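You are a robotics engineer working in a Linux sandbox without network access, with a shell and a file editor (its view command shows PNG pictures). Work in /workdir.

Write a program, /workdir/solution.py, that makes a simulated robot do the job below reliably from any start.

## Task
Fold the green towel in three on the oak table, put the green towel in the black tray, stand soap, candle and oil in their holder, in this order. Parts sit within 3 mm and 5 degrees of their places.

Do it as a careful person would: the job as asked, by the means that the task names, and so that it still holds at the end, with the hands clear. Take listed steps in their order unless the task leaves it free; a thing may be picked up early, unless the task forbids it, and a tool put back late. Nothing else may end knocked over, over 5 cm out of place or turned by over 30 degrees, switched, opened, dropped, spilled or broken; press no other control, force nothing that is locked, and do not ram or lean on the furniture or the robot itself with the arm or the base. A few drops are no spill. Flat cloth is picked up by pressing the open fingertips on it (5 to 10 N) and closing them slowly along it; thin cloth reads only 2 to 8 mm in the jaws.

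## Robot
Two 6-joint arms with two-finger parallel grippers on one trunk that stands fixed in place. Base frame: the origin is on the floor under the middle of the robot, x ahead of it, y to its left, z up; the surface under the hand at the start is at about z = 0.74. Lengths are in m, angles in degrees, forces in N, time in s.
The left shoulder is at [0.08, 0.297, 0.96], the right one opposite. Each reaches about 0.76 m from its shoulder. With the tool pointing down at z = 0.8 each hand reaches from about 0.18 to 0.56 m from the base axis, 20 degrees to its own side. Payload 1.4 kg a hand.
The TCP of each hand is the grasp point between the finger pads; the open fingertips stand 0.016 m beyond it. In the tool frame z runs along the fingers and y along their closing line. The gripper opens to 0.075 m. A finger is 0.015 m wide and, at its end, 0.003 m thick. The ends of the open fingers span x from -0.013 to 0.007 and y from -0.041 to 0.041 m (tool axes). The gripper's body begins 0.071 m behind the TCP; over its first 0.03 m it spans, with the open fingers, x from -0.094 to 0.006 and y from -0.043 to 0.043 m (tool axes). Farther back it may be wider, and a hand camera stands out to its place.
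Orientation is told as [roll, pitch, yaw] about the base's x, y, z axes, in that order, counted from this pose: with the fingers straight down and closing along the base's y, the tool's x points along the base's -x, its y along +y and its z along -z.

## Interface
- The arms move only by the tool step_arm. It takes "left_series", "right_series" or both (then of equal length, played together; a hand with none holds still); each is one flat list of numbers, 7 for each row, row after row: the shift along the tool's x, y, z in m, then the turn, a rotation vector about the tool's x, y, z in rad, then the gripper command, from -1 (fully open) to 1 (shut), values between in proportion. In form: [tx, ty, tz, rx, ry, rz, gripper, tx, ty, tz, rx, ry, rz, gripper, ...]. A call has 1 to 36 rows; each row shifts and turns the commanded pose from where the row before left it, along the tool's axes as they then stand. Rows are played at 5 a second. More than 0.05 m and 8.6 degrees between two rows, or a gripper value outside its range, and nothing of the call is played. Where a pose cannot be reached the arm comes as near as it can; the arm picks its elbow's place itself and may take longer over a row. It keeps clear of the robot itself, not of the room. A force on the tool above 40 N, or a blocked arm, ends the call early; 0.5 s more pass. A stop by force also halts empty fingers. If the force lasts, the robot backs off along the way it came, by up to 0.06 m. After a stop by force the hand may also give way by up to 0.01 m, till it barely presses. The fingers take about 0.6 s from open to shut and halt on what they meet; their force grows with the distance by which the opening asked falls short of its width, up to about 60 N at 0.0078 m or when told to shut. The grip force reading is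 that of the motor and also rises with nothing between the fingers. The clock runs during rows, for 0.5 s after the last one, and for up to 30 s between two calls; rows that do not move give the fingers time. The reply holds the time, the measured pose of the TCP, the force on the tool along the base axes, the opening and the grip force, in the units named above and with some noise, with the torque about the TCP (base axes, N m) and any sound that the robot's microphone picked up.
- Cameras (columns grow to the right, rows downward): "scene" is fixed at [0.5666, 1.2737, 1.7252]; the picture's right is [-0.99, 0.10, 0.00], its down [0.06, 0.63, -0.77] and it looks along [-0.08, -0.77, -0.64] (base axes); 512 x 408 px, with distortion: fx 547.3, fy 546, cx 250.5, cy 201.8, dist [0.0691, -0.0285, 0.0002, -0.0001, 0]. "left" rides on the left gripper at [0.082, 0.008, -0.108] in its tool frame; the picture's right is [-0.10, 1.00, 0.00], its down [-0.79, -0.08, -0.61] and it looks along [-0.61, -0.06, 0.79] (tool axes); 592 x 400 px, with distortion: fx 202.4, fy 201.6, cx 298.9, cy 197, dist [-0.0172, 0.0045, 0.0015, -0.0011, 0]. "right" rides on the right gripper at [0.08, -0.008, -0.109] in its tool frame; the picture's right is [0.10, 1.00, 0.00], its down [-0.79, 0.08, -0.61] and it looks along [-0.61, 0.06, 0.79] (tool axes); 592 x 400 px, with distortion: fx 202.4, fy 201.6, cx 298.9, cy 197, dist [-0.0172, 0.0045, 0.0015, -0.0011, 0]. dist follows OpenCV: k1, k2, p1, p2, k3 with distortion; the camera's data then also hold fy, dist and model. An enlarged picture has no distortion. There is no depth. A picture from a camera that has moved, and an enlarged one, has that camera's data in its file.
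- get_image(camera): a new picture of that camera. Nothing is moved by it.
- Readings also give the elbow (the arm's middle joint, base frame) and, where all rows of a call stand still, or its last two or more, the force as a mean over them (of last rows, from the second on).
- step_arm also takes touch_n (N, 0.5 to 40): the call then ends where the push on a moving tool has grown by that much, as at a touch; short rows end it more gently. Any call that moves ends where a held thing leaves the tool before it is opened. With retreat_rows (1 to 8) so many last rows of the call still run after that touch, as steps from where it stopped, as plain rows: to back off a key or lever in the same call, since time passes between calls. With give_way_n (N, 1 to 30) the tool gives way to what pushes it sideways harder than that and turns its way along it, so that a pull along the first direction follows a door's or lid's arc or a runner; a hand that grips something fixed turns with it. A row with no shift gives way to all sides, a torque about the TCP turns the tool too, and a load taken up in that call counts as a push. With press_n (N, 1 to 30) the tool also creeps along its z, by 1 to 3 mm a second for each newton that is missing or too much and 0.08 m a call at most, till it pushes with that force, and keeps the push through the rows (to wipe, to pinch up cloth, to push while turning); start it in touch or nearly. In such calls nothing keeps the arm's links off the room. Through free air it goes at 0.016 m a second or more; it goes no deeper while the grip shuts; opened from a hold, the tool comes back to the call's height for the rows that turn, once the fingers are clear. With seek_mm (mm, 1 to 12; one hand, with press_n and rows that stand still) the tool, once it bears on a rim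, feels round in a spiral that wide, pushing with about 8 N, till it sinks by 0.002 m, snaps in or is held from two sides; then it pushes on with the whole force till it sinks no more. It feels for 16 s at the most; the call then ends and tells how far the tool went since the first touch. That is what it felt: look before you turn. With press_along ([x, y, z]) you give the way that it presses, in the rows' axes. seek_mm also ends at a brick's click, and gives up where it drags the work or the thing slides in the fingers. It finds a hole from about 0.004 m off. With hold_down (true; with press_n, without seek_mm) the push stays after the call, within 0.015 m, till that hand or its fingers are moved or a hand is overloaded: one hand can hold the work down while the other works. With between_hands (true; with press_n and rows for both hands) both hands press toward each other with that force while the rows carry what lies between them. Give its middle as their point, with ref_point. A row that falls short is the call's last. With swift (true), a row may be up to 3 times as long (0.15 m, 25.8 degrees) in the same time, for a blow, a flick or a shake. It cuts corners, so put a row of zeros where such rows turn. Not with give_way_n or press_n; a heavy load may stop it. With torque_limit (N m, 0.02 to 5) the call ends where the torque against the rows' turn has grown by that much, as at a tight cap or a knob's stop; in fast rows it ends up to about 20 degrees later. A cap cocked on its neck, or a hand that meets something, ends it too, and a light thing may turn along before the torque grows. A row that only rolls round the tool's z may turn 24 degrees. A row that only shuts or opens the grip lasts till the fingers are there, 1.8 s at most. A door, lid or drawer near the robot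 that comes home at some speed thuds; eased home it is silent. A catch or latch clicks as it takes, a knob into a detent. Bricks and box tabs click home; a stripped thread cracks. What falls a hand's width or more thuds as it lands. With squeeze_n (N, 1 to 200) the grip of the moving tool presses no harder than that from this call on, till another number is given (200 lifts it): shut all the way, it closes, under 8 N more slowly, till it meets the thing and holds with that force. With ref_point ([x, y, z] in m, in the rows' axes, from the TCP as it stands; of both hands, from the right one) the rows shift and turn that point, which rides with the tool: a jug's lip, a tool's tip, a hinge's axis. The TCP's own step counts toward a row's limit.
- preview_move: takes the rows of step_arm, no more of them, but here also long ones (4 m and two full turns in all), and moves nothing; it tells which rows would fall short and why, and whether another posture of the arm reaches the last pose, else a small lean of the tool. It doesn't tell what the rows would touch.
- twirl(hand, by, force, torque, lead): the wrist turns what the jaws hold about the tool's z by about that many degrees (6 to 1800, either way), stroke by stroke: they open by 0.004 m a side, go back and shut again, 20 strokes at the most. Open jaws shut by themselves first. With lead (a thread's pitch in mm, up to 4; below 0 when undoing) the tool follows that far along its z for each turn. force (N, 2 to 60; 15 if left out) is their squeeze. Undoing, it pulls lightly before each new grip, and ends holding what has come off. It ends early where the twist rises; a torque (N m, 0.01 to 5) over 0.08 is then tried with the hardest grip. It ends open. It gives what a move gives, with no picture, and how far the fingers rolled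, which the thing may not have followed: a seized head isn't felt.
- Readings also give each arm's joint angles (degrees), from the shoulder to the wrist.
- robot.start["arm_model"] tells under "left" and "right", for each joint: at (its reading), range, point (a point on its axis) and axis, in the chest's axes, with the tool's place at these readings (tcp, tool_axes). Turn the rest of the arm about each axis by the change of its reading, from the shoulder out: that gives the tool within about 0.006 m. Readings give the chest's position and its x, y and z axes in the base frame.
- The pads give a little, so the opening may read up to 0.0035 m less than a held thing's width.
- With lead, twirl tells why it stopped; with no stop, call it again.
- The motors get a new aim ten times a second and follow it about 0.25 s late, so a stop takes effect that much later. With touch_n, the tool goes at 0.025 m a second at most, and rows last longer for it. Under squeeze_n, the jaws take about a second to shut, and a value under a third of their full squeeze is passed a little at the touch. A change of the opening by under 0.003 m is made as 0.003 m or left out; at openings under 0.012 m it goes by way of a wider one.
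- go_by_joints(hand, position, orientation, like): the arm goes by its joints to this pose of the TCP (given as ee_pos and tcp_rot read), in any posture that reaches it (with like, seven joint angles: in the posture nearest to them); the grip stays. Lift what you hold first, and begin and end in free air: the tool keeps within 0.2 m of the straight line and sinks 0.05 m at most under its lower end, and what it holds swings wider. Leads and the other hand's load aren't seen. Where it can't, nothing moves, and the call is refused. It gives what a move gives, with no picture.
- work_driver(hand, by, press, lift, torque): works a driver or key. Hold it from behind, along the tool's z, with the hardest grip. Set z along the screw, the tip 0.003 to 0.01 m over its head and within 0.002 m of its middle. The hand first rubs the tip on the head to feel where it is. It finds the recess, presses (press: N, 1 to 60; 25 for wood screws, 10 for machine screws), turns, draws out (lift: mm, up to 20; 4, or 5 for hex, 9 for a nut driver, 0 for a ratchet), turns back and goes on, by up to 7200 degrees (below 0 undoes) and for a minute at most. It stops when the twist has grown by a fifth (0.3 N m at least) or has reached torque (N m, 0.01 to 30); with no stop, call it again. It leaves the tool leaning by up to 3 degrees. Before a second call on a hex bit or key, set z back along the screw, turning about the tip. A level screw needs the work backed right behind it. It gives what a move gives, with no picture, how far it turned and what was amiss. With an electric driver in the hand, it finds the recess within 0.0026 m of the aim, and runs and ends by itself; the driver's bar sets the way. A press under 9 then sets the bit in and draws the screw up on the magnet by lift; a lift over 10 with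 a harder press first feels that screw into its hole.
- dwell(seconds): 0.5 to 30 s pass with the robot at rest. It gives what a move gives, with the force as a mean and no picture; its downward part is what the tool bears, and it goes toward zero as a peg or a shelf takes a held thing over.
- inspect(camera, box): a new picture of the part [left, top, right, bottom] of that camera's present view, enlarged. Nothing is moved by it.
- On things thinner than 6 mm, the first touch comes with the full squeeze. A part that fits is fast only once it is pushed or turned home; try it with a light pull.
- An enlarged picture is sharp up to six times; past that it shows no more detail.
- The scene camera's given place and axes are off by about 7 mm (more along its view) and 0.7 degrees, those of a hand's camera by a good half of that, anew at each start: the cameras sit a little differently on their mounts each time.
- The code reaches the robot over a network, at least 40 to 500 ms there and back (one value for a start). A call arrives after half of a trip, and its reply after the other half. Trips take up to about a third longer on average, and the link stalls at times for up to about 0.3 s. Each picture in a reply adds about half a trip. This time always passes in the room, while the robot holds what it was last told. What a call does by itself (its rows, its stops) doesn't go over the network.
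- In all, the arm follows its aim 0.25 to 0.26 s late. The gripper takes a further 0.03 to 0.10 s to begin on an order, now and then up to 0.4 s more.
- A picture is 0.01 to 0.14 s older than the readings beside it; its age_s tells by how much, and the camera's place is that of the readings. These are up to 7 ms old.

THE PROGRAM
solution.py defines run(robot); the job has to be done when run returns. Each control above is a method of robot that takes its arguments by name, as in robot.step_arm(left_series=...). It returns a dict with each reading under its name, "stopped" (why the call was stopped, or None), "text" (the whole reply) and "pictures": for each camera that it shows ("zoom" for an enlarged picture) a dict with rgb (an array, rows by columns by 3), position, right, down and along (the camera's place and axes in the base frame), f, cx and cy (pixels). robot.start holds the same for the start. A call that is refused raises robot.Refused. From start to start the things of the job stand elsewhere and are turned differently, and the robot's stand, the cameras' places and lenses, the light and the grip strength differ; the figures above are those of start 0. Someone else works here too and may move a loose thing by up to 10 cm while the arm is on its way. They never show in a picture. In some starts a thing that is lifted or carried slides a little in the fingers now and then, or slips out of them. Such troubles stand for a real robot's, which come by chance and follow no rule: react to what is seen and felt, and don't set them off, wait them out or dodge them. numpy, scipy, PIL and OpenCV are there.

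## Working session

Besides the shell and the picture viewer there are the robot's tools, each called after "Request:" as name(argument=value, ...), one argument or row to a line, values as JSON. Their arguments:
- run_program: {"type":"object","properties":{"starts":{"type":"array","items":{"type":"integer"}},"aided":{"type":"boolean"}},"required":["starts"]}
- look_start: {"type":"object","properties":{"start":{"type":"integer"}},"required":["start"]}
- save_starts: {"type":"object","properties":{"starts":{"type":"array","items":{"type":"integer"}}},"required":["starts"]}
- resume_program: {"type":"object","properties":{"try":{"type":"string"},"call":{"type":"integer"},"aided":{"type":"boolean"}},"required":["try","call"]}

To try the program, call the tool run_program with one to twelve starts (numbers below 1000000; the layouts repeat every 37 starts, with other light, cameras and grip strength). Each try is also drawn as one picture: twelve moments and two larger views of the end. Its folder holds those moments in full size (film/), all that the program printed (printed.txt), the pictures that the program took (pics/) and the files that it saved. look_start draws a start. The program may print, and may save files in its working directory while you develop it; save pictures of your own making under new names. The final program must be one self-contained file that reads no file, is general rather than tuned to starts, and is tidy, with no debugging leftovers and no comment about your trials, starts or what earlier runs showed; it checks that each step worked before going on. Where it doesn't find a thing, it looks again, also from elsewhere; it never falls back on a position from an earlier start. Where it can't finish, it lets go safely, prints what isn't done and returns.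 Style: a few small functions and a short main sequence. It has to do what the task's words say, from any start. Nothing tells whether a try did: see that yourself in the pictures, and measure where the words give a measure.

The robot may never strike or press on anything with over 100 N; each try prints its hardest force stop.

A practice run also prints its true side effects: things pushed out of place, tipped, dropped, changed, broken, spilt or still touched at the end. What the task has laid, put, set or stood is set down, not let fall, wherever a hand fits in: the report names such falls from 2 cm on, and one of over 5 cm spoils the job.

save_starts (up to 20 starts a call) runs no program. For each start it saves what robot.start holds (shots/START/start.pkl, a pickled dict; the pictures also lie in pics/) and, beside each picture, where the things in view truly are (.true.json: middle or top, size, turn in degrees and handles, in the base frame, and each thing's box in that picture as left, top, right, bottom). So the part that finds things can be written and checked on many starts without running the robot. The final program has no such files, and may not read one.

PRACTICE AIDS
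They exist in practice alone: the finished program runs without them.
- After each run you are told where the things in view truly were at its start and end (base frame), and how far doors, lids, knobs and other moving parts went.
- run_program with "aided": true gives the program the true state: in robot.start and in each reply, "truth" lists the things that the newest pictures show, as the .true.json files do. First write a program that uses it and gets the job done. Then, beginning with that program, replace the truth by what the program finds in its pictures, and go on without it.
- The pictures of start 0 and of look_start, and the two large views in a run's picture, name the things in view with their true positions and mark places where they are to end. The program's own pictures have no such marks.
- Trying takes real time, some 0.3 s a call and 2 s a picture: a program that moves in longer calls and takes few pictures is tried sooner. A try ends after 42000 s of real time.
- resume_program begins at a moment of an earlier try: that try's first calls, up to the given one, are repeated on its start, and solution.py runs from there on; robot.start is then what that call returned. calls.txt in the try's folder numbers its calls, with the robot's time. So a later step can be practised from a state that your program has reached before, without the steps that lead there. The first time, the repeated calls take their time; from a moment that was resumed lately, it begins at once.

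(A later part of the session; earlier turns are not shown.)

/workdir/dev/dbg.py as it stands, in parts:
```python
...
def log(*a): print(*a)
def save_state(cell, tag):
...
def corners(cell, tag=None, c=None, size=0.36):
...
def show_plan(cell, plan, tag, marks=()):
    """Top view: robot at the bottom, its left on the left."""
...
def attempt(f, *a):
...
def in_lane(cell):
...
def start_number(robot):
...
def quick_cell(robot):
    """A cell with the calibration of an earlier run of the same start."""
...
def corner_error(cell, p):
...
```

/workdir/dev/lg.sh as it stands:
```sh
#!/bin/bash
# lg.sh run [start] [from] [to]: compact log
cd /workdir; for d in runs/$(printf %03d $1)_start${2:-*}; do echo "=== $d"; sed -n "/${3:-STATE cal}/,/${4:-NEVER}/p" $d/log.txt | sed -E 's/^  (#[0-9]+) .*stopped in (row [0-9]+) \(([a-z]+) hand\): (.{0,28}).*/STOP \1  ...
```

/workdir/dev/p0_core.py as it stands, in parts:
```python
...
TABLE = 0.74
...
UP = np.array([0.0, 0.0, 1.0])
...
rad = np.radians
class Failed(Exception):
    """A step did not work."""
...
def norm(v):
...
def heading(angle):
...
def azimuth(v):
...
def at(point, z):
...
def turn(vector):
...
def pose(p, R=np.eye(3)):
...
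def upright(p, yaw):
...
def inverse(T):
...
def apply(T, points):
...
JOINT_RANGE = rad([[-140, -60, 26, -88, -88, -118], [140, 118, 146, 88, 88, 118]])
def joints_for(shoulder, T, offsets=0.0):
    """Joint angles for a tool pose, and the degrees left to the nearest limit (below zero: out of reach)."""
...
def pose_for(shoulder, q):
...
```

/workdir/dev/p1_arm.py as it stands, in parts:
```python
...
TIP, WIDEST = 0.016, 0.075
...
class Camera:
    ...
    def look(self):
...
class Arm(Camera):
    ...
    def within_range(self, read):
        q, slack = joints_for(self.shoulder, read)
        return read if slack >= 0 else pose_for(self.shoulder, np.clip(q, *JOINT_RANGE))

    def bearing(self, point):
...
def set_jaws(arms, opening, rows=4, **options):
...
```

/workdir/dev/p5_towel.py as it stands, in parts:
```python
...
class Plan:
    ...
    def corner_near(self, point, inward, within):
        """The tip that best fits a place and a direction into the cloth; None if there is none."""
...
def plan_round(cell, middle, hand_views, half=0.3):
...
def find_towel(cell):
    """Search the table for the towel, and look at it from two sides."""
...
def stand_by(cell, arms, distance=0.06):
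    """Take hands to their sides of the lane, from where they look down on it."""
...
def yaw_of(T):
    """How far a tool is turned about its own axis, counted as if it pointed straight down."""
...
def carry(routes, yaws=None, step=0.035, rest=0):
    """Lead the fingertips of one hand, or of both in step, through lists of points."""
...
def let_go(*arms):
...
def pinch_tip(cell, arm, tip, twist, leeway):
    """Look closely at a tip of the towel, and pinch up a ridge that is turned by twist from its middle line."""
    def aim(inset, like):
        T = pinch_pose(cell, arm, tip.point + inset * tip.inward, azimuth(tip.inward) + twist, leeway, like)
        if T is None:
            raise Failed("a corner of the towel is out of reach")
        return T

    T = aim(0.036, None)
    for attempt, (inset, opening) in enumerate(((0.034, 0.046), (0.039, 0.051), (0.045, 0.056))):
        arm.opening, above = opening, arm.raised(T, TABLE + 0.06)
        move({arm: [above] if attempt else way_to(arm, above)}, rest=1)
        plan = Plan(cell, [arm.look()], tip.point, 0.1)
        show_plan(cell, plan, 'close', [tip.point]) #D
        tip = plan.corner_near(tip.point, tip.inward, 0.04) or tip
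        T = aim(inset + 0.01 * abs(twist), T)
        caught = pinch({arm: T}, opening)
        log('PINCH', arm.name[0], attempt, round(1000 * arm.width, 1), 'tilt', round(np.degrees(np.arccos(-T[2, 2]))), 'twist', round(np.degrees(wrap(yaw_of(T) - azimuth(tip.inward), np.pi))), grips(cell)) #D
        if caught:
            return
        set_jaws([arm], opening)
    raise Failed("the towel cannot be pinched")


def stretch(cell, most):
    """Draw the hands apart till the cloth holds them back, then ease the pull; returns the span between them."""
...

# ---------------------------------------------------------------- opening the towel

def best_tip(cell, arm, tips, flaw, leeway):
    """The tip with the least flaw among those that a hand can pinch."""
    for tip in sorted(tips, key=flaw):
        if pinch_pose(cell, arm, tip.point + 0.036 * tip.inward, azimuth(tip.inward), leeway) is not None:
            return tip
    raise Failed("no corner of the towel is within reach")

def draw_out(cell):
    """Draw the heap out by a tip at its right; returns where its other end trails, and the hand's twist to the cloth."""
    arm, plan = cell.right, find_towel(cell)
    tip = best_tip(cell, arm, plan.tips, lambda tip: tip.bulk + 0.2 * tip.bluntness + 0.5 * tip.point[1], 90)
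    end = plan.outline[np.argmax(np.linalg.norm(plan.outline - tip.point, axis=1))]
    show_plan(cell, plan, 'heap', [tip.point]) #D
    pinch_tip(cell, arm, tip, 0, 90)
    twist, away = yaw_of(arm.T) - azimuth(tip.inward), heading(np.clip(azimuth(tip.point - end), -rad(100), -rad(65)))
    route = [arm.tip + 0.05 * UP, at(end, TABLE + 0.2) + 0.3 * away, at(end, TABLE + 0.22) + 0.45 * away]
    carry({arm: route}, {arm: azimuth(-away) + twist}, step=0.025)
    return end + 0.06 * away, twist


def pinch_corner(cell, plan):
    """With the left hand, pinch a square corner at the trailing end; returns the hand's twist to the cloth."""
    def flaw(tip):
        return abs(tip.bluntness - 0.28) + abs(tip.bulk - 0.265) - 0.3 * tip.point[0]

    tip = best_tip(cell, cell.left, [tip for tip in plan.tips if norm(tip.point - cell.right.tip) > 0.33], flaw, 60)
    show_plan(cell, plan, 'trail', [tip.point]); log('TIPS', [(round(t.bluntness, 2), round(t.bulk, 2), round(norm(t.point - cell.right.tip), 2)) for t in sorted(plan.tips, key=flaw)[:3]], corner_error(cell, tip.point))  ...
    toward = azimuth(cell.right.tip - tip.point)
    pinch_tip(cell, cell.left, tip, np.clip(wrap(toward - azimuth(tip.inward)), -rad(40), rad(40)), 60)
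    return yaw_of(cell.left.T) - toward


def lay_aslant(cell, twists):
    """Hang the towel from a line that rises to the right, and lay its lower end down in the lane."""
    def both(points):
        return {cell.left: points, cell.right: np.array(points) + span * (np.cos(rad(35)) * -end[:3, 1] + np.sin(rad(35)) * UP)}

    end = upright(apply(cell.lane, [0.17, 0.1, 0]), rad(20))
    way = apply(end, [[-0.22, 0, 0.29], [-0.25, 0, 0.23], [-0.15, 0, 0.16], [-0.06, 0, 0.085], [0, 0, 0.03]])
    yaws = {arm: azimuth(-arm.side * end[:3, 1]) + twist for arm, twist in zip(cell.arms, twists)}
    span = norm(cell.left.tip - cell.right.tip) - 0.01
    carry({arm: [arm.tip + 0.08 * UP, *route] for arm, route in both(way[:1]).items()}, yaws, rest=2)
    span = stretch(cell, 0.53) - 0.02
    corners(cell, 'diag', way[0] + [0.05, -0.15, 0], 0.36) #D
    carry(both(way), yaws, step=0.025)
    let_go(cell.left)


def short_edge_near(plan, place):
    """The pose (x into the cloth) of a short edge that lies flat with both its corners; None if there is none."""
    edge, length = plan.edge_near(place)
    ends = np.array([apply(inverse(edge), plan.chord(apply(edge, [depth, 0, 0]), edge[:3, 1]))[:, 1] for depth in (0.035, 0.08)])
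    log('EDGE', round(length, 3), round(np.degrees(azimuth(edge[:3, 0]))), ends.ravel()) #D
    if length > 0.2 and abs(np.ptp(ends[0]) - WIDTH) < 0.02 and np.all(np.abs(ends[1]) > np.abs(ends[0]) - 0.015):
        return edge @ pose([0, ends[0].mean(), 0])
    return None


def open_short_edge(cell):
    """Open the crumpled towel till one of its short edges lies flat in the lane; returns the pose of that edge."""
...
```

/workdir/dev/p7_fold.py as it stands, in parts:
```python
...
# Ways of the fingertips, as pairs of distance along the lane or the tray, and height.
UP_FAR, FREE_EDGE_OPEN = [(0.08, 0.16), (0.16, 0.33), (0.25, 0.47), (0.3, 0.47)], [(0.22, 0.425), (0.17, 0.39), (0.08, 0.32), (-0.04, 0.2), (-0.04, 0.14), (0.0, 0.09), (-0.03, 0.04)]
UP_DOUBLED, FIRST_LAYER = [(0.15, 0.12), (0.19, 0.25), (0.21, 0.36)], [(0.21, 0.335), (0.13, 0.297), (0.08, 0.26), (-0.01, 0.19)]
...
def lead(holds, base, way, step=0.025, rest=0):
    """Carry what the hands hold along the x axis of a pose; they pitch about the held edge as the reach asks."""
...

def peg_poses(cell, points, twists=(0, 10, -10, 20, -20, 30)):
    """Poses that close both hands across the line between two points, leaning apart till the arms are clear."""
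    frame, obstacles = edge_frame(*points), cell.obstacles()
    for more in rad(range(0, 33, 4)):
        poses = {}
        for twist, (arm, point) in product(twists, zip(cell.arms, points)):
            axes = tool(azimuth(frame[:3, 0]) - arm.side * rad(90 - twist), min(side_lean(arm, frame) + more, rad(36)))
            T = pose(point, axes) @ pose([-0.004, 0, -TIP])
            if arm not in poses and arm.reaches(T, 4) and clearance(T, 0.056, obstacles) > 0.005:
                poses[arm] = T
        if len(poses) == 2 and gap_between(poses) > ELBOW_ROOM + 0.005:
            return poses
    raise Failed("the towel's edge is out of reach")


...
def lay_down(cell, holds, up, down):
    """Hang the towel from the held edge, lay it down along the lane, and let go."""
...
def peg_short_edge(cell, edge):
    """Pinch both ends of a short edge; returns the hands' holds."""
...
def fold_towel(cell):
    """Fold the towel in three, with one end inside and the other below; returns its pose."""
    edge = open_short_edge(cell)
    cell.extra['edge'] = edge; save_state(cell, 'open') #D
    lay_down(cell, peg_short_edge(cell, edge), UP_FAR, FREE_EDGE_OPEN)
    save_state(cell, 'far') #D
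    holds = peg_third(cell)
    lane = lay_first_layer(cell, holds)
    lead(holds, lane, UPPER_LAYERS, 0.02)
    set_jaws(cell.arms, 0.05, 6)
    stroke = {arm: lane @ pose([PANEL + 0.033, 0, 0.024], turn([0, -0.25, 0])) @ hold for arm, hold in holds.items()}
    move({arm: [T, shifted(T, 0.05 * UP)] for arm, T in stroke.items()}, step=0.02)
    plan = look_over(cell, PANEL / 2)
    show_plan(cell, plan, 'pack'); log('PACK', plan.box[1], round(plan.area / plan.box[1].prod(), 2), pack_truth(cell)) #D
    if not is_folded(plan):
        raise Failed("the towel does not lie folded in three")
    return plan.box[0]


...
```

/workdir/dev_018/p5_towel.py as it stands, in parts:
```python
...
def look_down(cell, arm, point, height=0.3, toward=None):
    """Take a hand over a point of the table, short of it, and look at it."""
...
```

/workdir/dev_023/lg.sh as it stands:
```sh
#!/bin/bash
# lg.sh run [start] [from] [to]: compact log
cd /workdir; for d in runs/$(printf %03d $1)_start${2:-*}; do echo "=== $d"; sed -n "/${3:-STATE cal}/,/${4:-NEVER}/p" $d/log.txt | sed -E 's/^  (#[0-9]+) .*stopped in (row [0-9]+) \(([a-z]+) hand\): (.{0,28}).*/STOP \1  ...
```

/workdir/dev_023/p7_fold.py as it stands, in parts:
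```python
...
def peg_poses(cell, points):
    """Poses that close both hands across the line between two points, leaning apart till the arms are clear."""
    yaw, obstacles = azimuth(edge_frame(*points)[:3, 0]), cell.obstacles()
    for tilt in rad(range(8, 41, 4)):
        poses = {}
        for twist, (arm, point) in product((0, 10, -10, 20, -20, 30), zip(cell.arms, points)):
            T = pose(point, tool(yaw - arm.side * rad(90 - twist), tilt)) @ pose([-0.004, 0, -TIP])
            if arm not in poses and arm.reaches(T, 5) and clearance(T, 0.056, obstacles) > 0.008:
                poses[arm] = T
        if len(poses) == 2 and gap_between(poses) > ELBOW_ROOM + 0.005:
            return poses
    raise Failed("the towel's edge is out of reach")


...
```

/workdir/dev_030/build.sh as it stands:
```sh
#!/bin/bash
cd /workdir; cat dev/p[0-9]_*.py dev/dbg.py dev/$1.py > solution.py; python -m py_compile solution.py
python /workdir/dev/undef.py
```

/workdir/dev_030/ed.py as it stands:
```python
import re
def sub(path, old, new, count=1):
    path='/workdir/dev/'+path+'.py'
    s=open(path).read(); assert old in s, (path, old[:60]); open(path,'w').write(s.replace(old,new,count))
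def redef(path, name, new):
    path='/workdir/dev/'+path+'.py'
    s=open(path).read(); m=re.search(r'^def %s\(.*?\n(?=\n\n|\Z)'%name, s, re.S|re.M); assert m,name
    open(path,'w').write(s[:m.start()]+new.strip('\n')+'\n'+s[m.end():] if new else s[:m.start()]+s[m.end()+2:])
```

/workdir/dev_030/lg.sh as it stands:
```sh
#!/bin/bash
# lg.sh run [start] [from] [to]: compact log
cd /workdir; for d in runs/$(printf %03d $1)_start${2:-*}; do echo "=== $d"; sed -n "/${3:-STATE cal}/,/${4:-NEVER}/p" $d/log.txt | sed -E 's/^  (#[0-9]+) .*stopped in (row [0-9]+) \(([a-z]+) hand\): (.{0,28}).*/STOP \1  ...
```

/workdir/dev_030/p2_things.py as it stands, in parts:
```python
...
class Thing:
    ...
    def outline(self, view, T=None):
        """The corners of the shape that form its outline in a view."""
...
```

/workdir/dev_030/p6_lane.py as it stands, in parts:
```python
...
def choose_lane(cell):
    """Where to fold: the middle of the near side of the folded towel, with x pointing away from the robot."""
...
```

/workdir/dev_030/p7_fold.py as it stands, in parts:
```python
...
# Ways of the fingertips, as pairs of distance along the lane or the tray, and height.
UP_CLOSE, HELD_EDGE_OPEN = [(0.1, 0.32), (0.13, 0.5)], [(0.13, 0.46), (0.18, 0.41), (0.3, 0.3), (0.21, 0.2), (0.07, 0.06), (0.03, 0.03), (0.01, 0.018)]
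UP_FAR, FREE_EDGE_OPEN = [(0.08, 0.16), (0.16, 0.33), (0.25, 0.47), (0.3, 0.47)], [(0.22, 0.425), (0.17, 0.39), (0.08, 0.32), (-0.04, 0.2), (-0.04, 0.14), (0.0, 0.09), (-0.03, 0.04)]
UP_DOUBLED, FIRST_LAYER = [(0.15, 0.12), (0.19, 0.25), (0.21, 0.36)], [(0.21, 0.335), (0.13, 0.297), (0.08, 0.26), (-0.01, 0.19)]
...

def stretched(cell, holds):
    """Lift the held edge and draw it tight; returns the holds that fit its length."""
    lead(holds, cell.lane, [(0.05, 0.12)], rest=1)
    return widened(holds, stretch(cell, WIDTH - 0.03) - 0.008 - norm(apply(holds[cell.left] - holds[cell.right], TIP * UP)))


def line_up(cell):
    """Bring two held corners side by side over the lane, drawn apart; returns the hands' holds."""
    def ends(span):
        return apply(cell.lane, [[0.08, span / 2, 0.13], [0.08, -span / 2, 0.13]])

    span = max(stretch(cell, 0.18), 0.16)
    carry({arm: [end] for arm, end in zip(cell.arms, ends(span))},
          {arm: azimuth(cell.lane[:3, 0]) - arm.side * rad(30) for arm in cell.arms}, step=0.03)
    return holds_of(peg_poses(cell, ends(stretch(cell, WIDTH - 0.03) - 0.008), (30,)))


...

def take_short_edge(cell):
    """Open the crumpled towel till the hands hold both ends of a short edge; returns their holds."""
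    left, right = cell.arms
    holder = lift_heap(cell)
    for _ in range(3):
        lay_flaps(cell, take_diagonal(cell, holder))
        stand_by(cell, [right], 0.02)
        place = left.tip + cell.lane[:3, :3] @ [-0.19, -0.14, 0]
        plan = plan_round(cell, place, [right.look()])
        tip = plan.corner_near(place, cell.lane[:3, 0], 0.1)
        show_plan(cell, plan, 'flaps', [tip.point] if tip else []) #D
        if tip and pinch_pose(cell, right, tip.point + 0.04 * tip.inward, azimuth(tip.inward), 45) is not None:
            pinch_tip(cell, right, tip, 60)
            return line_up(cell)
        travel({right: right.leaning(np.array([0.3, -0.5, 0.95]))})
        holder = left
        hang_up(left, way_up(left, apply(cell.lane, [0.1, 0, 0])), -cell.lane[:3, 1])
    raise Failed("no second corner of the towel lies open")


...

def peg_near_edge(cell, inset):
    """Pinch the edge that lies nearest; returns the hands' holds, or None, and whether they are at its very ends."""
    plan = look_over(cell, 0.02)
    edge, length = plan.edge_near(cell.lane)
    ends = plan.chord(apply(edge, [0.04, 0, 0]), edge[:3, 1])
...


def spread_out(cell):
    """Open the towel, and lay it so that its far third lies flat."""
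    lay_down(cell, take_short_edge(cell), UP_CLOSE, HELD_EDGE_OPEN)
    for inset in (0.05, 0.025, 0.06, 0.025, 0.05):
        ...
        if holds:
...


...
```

```bash
cd /workdir; X='HANG|left the tool' bash dev/lg.sh 32 | sed -E 's/ \[\[[-0-9 ]+\] \[[-0-9 ]+\] \[[-0-9 ]+\] \[[-0-9 ]+\]\];/;/g' | cut -c1-1300; python dev/show.py 32 'flaps,open,hang,far,pack,tray' 200 10
```

```text
=== runs/032_start10
PINCH r 0 4.6 tilt 0 twist -60 r:c2@24;TIPS [(.29 .26 .39) (.27 .25 .45) (.38 .42 .26)] [-2 -3 1];PINCH l 0 .0 tilt 32 twist 40 r:c2@27;PINCH l 1 .0 tilt 40 twist 40 r:c2@27;PINCH l 2 3.0 tilt 36 twist 40 l:c1@72 r:c2@27;STRETCH [331 351 371 390 407 421 438 450 461] 450 l:c0@128 r:c2@24;EDGE .0 -25 [. . .03 -.06];TIPS [(.27 .25 .4) (.34 .33 .38) (.31 .49 .3)] [-1 -1 1];PINCH l 0 3.8 tilt 40 twist -23 l:c0@40 r:c2@40;OFF .041;OFF .042;FAILED do_towel a hand did not get where it was sent ['do_towel' 'fold_towel' 'open_short_edge' 'lay_aslant' 'stretch' 'part' 'move'];
=== runs/032_start12
PINCH r 0 11.4 tilt 32 twist -15 r:c2@41;TIPS [(.3 .3 .4) (.34 .28 .41) (.2 .18 .25)] [5 -4 1];PINCH l 0 3.6 tilt 36 twist 38 l:c1@57 r:c2@38;OFF .039;OFF .039;FAILED do_towel a hand did not get where it was sent ['do_towel' 'fold_towel' 'open_short_edge' 'lay_aslant' 'stretch' 'part' 'move'];
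=== runs/032_start15
PINCH r 0 3.0 tilt 32 twist -60 r:c2@23;TIPS [(.3 .3 .41) (.31 .32 .42) (.4 .38 .37)] [-2 0 -1];PINCH l 0 .0 tilt 12 twist 24 r:c2@29;PINCH l 1 .0 tilt 20 twist 9 r:c2@29;PINCH l 2 3.0 tilt 28 twist 24 l:c0@61 r:c2@30;OFF .036;OFF .035;FAILED do_towel a hand did not get where it was sent ['do_towel' 'fold_towel' 'open_short_edge' 'lay_aslant' 'stretch' 'part' 'move'];
=== runs/032_start16
PINCH r 0 7.0 tilt 20 twist 0 r:c2@43;TIPS [(.3 .27 .42) (.28 .26 .45) (.24 .36 .23)] [-1 -3 0];PINCH l 0 3.1 tilt 8 twist 40 l:c1@42 r:c2@42;STRETCH [367 387 407 419 427 434] 422 l:c1@38 r:c2@37;EDGE .231 -56 [.17 -.118 .154 -.112];TIPS [(.29 .27 .42) (.28 .26 .44) (.38 .43 .28)] [-2 -3 -2];PINCH l 0 5.1 tilt 36 twist 52 l:c1@45 r:c2@50;STRETCH [373 394 409 418 426 434] 420 l:c1@42 r:c2@38;EDGE .199 -57 [.174 -.102 .17 -.102];TIPS [(.3 .27 .41) (.29 .27 .44) (.36 .42 .28)] [-3 -2 -3];PINCH l 0 5.5 tilt 36 twist 54 l:c1@36 r:c2@51;STRETCH [363 383 404 417 426 433] 423 l:c1@39 r:c2@40;EDGE .223 -54 [.166 -.114 .156 -.11];EDGE .238 -55 [.166 -.116 .154 -.112];FAILED do_towel the towel's edge is out of reach ['do_towel' 'fold_towel' 'peg_short_edge' 'peg' 'peg_poses'];
=== runs/032_start24
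PINCH r 0 4.6 tilt 32 twist -60 r:c2@17;TIPS [(.3 .26 .42) (.28 .24 .46) (.41 .61 .24)] [0 -4 0];PINCH l 0 3.2 tilt 4 twist 40 l:c1@36 r:c2@14;STRETCH [377 400 416 426 432 440] 427 l:c1@31 r:c2@15;EDGE .226 -51 [.156 -.118 .152 -.112];TIPS [(.29 .27 .41) (.29 .27 .42) (.42 .42 .28)] [-1 -4 1];PINCH l 0 5.3 tilt 40 twist 40 l:c1@34 r:c2@26;STRETCH [363 381 400 417 428 436 443] 430 l:c1@33 r:c2@15;EDGE .15 -52 [.142 -.078 .198 -.076];TIPS [(.28 .27 .41) (.28 .26 .43)] [-2 -2 -2];PINCH l 0 3.9 tilt 36 twist 83 l:c1@26 r:c2@22;STRETCH [370 391 411 429 438 445 451] 438 l:c1@22 r:c2@15;EDGE .097 -53 [.144 -.05 .21 -.05];TIPS [(.31 .28 .4) (.28 .26 .44) (.42 .42 .29)] [-3 -2 -1];PINCH l 0 4.8 tilt 40 twist 85 l:c1@28 r:c2@23;STRETCH [350 372 391 410 427 436 443 449] 435 l:c1@28 r:c2@15;EDGE .208 -56 [.14 -.11 .16 -.104];FAILED do_towel a hand did not get where it was sent ['do_towel' 'put_down' 'carry' 'move'];
=== runs/032_start26
PINCH r 0 4.3 tilt 0 twist -30 r:c2@32;TIPS [(.3 .29 .38) (.3 .26 .41) (.37 .34 .27)] [-4 -2 1];PINCH l 0 3.5 tilt 28 twist 40 l:c0@48 r:c2@32;OFF .041;OFF .04;FAILED do_towel a hand did not get where it was sent ['do_towel' 'fold_towel' 'open_short_edge' 'lay_aslant' 'stretch' 'part' 'move'];
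=== runs/032_start28
PINCH r 0 6.0 tilt 20 twist 15 r:c2@20;TIPS [(.3 .27 .36) (.33 .24 .35) (.33 .5 .3)] [-11 -49 -23];PINCH l 0 7.5 tilt 40 twist -40 l:c0@47 r:c2@24;OFF .033;OFF .036;FAILED do_towel a hand did not get where it was sent ['do_towel' 'fold_towel' 'open_short_edge' 'lay_aslant' 'stretch' 'part' 'move'];
=== runs/032_start29
PINCH r 0 4.3 tilt 40 twist -30 r:c2@41;TIPS [(.33 .29 .4) (.28 .25 .45)] [-2 -1 -1];PINCH l 0 .0 tilt 0 twist 38 r:c2@40;PINCH l 1 .0 tilt 0 twist 38 r:c2@40;PINCH l 2 3.6 tilt 0 twist 38 l:c1@65 r:c2@40;STRETCH [346 367 389 409 428 437 441 445] 412 l:c1@136 r:c2@40;EDGE .0 -25 [.102 -.034 .132 -.074];TIPS [(.28 .27 .43) (.32 .29 .42)] [0 -3 1];PINCH l 0 3.7 tilt 0 twist -33 l:c0@30 r:c2@38;STRETCH [391 412 433 452 468 475 479] 447 l:c0@30 r:c2@42;EDGE .235 -17 [.084 -.124 .046 -.132];TIPS [(.3 .27 .36) (.28 .18 .44)] [0 -1 1];PINCH l 0 4.0 tilt 12 twist -70 l:c1@22 r:c2@39;STRETCH [325 344 364 384 399 405 412] 384 l:c1@26 r:c2@39;EDGE .149 -40 [.118 -.066 .114 -.042];TIPS [(.28 .26 .4) (.32 .24 .37) (.19 .47 .27)] [35 23 -4];PINCH l 0 4.6 tilt 0 twist 35 l:c1@12 r:c2@37;STRETCH [362 381 398 415 425 433] 419 l:c1@22 r:c2@39;EDGE .164 -53 [.122 -.086 .106 -.06];FAILED do_towel a hand did not get where it was sent ['do_towel' 'put_down' 'carry' 'move'];
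=== runs/032_start3
PINCH r 0 2.8 tilt 32 twist -45 r:c2@40;TIPS [(.31 .31 .4) (.33 .33 .41) (.35 .33 .42)] [-3 -2 0];PINCH l 0 .0 tilt 32 twist 39 r:c2@37;PINCH l 1 .0 tilt 36 twist 39 r:c2@37;PINCH l 2 3.5 tilt 40 twist 39 l:c1@72 r:c2@37;OFF .039;OFF .042;OFF .05;FAILED do_towel a hand did not get where it was sent ['do_towel' 'fold_towel' 'open_short_edge' 'lay_aslant' 'stretch' 'part' 'move'];
=== runs/032_start30
PINCH r 0 3.4 tilt 32 twist -60 r:c2@8;TIPS [(.32 .28 .42) (.29 .25 .47) (.41 .45 .31)] [-6 -1 1];PINCH l 0 5.6 tilt 28 twist 44 l:c1@34 r:c2@18;OFF .037;OFF .038;FAILED do_towel a hand did not get where it was sent ['do_towel' 'fold_towel' 'open_short_edge' 'lay_aslant' 'stretch' 'part' 'move'];
=== runs/032_start36
PINCH r 0 5.6 tilt 32 twist -30 r:c2@34;TIPS [(.31 .32 .4) (.34 .32 .41) (.39 .37 .37)] [-5 -3 -1];PINCH l 0 4.2 tilt 36 twist 50 l:c0@64 r:c2@38;OFF .043;OFF .044;FAILED do_towel a hand did not get where it was sent ['do_towel' 'fold_towel' 'open_short_edge' 'lay_aslant' 'stretch' 'part' 'move'];
(800, 640)
```

View /workdir/tmp/a.png

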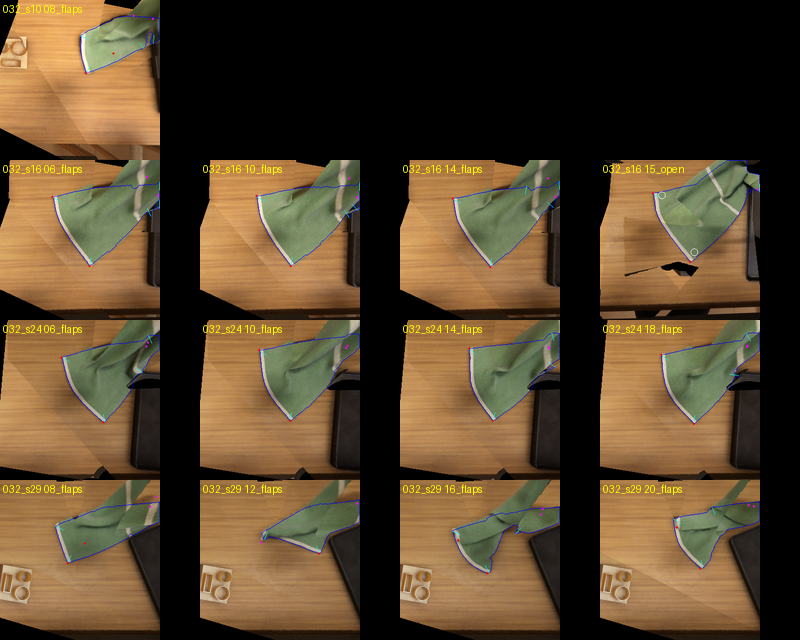

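```bash
cd /workdir; for s in 12 26 30; do grep -B4 -A1 'OFF' runs/032_start$s/log.txt | cut -c1-420; echo; done; tail -4 runs/032_start24/log.txt | cut -c1-600
```

```text
  #28 t=60/207 L2 [ 0.284 -0.007  1.027] w3.3 F[-3  2 -3] R2 [ 0.395 -0.328  1.264] w10.5 F[-2  3 -4]    
  #29 t=62/211 L2 [ 0.282 -0.     1.022] w3.3 F[ 2 -4  0] R2 [ 0.412 -0.342  1.253] w10.5 F[-1  2 -2]    
  #30 t=63/216 L2 [0.28  0.006 1.018] w3.3 F[ 2 -3  2] R2 [ 0.425 -0.352  1.238] w10.5 F[-3  3 -5]    
  #31 t=64/220 L2 [0.278 0.011 1.013] w3.3 F[ 2 -4  1] R2 [ 0.444 -0.365  1.209] w10.8 F[0 1 0]    
OFF 0.039
  #32 t=65/225 L2 [0.278 0.013 1.012] w3.3 F[ 0 -1 -1] R2 [ 0.445 -0.367  1.209] w10.8 F[2 0 3]    
OFF 0.039
  #33 t=69/243 L17 [0.345 0.139 0.818] w3.3 F[0 0 2] R17 [ 0.534 -0.26   0.821] w11.4 F[3 0 0]    

  #26 t=60/218 L2 [0.29  0.002 1.037] w3.4 F[ 2 -3  1] R2 [ 0.388 -0.287  1.253] w4.3 F[-2  1 -4]    
  #27 t=62/222 L2 [0.287 0.01  1.031] w3.4 F[ 2 -2  3] R2 [ 0.392 -0.294  1.258] w4.3 F[-1  1 -4]    
  #28 t=62/226 L2 [0.285 0.018 1.025] w3.4 F[ 2 -3  2] R2 [ 0.394 -0.303  1.264] w4.3 F[2 0 2]    
  #29 t=63/230 L2 [0.282 0.025 1.02 ] w3.4 F[ 1 -3  2] R2 [ 0.418 -0.314  1.234] w4.3 F[1 0 0]    
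OFF 0.041
  #30 t=64/235 L3 [0.282 0.025 1.02 ] w3.4 F[ 1 -1  2] R3 [ 0.415 -0.315  1.234] w4.3 F[-2  2 -6]    
OFF 0.04
  #31 t=68/252 L17 [0.369 0.134 0.818] w3.4 F[ 2 -2  0] R17 [ 0.498 -0.191  0.819] w4.3 F[5 1 1]    

  #24 t=56/174 L16 [ 0.279 -0.08   1.048] w5.6 F[ 3 -2  1] R16 [ 0.374 -0.369  1.259] w3.1 F[2 0 4]    
  #25 t=57/177 L2 [ 0.275 -0.073  1.043] w5.6 F[-2  4 -4] R2 [ 0.377 -0.376  1.265] w3.1 F[-2  1 -6]    
  #26 t=58/181 L2 [ 0.273 -0.065  1.037] w5.6 F[ 2 -4  2] R2 [ 0.38  -0.384  1.272] w3.1 F[-3  0 -6]    
  #27 t=59/185 L2 [ 0.27  -0.057  1.031] w5.6 F[ 1 -3  1] R2 [ 0.388 -0.394  1.241] w3.1 F[-3  1 -7]    
OFF 0.037
  #28 t=60/188 L2 [ 0.27  -0.058  1.03 ] w5.6 F[ 2 -3  1] R2 [ 0.387 -0.392  1.239] w3.1 F[ 2 -1  4]    
OFF 0.038
  #29 t=64/208 L17 [0.355 0.053 0.819] w5.6 F[0 1 2] R17 [ 0.49  -0.276  0.823] w3.1 F[-1  0  1]    

EDGE 0.208 -56 [ 0.14  -0.11   0.16  -0.104]
  #114 t=187/736 R15 [ 0.521 -0.141  1.041] w4.5 F[5 3 2]   ['right hand out of reach, approached as far as the arm can: row 5 (row 5: the arm would meet the other arm; short by 0.003 m and 0.0 degrees)'] [[25.4, 33.6, 0.0, 50.9, 72.8, 94.0, -75.1]]
  #115 t=189/741 L4 [0.418 0.007 0.956] w74.5 F[-1  1 -1] R4 [ 0.52  -0.141  1.04 ] w75.0 F[2 1 1]    
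FAILED do_towel a hand did not get where it was sent ['do_towel', 'put_down', 'carry', 'move']
```

```bash
cd /workdir/dev
python - <<'E'
from ed import *
old=open('/workdir/dev_030/p7_fold.py').read()
def fn(name): return re.search(r'^def %s\(.*?\n(?=\n\n|\Z)'%name, old, re.S|re.M)[0]
sub('p1_arm','''        q, slack = joints_for(self.shoulder, read)
        return read if slack >= 0 else pose_for(self.shoulder, np.clip(q, *JOINT_RANGE))
''','''        """A pose as read, leant outward about the fingertips or else bent, as far as the joints' ranges ask."""
        tip, axis = pose(apply(read, TIP * UP)), heading(self.bearing(read[:3, 3]) - np.pi / 2)
        leant = (tip @ pose(0, turn(lean * axis)) @ inverse(tip) @ read for lean in rad(np.arange(0, 15, 0.5)))
        bent = pose_for(self.shoulder, np.clip(joints_for(self.shoulder, read)[0], *JOINT_RANGE))
        return next((T for T in leant if joints_for(self.shoulder, T)[1] >= 0), bent)
''')
for n in ('pinch_corner','lay_aslant','short_edge_near','open_short_edge'): redef('p5_towel',n,'')
s=open('p5_towel.py').read().rstrip('\n')+'\n'; open('p5_towel.py','w').write(s)
sub('p5_towel','''        if caught:
            return
        set_jaws([arm], opening)''','''        if caught:
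            return yaw_of(T) - azimuth(tip.inward)
        set_jaws([arm], opening)''')
sub('p5_towel','and pinch up a ridge that is turned by twist from its middle line.','and pinch up a ridge turned by about twist from its middle line; returns by how much.')
redef('p5_towel','draw_out','''
def draw_out(cell):
    """Draw the heap out by a tip at its right; returns the tip that trails behind, and the hand's twist to the cloth."""
    arm, plan = cell.right, find_towel(cell)
    tip = best_tip(cell, arm, plan.tips, lambda tip: tip.bulk + 0.2 * tip.bluntness + 0.5 * tip.point[1], 90)
    end = at(plan.outline[np.argmax(np.linalg.norm(plan.outline - tip.point, axis=1))], TABLE)
    show_plan(cell, plan, 'heap', [tip.point]) #D
    twist = pinch_tip(cell, arm, tip, 0, 90)
    away = upright(end, np.clip(azimuth(tip.point - end), -rad(100), -rad(65)))
    carry({arm: [arm.tip + 0.06 * UP, *apply(away, DRAW_OUT)]}, {arm: azimuth(-away[:3, 0]) + twist}, step=0.025)
    plan = plan_round(cell, end, [look_down(cell.left, apply(away, [0.06, 0, 0]), 0.25)])
    tip = best_tip(cell, cell.left, plan.tips, lambda tip: -norm(tip.point - arm.tip), 60)
    show_plan(cell, plan, 'trail', [tip.point]); log('END', round(tip.bluntness, 2), round(tip.bulk, 2), corner_error(cell, tip.point)) #D
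    return tip, twist


def lay_flaps(cell, twists):
    """Stretch the towel between the hands and lay it down, so that what hangs from them trails toward the robot."""
    def both(points):
        return {cell.left: points, cell.right: points - span * end[:3, 1] + 0.02 * UP}

    end = upright(apply(cell.lane, [0.21, 0.13, 0]), azimuth(cell.lane[:3, 0]) / 2 + rad(12))
    way, span = apply(end, FLAPS), norm(cell.left.tip - cell.right.tip) - 0.01
    yaws = {arm: azimuth(-arm.side * end[:3, 1]) + twist for arm, twist in zip(cell.arms, twists)}
    carry({arm: [arm.tip + 0.1 * UP, *route] for arm, route in both(way[:1]).items()}, yaws, rest=2)
    span = stretch(cell, 0.52) - 0.025
    corners(cell, 'diag', way[0] + [0.05, -0.2, -0.1], 0.36) #D
    carry(both(way), yaws, step=0.025)


def flap_tip(cell, arm):
    """The corner of the flap that lies in the lane, as a free hand sees it."""
    place = apply(cell.lane, [0.02, 0.03, 0])
    stand_by(cell, [arm], 0.02)
    plan = plan_round(cell, place, [arm.look()])
    tip = plan.corner_near(place, cell.lane[:3, 0], 0.14)
    show_plan(cell, plan, 'flaps', [tip.point] if tip else []) #D
    if tip is None:
        raise Failed("no second corner of the towel lies open")
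    return tip


def take_short_edge(cell):
    """Open the crumpled towel till the hands hold both ends of a short edge."""
    left, right = cell.arms
    tip, twist = draw_out(cell)
    lay_flaps(cell, (pinch_tip(cell, left, tip, 0, 60), twist))
    d = np.sort(np.linalg.norm(corners(cell) - left.tip, axis=1)); log('FLAP', d)
    if d[1] < 0.22 or cell.extra.get('twice'):
        let_go(left)
        lay_flaps(cell, (pinch_tip(cell, left, flap_tip(cell, left), 0, 60) - rad(25), twist))
    let_go(right)
    pinch_tip(cell, right, flap_tip(cell, right), rad(40), 60)
''')
sub('p5_towel','''opening the towel

''','''opening the towel

DRAW_OUT = [[0.2, 0, 0.25], [0.2, 0, 0.4], [0.35, 0, 0.3], [0.44, 0, 0.22]]
FLAPS = [[-0.21, 0, 0.32], [-0.25, 0, 0.25], [-0.15, 0, 0.175], [-0.06, 0, 0.09], [0, 0, 0.035]]


''')
sub('p7_fold','UP_FAR, FREE','UP_CLOSE, HELD_EDGE_OPEN = [(0.1, 0.32), (0.13, 0.5)], [(0.13, 0.46), (0.18, 0.41), (0.3, 0.3), (0.21, 0.2), (0.07, 0.06), (0.03, 0.03), (0.01, 0.018)]\nUP_FAR, FREE')
sub('p7_fold','def peg_poses(cell, points, twists=(0, 10, -10, 20, -20, 30)):','def peg_poses(cell, points, left_twist=0):')
sub('p7_fold','product(twists, zip','product((0, 10, -10, 20, -20, 30), zip')
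sub('p7_fold','rad(90 - twist), min','rad(90 - twist - left_twist * (arm.side > 0)), min')
redef('p7_fold','peg_short_edge','\n\n'.join(fn(n) for n in ('stretched','line_up','peg_near_edge','spread_out')))
sub('p7_fold','''    edge = open_short_edge(cell)
    cell.extra['edge'] = edge; save_state(cell, 'open') #D
    lay_down(cell, peg_short_edge(cell, edge), UP_FAR, FREE_EDGE_OPEN)
''','''    spread_out(cell)
''')
sub('p7_fold','- arm.side * rad(30) for arm in cell.arms}','- arm.side * rad(50) for arm in cell.arms}')
sub('p7_fold','- 0.008), (30,)))','- 0.008), 30))')
sub('p7_fold','    lay_down(cell, take_short_edge(cell), UP','    take_short_edge(cell)\n    lay_down(cell, line_up(cell), UP')
E
cat > x17.py <<'E'
def experiment(robot):
    cell = quick_cell(robot); cell.lane = choose_lane(cell)
    cell.extra['twice'] = start_number(robot) in (16, 26, 29)
    def go():
        take_short_edge(cell)
        lay_down(cell, line_up(cell), UP_CLOSE, HELD_EDGE_OPEN)
        save_state(cell, 'open')
        holds, whole = peg_near_edge(cell, 0.05)
        if holds:
            lead(holds, cell.lane, UP_FAR, 0.035, rest=4); corners(cell, 'hang', apply(cell.lane, [0.3, 0, 0.24]), 0.4); log('HANG', in_lane(cell))
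    attempt(go)
E
bash build.sh x17
```

```text
(no output)
```

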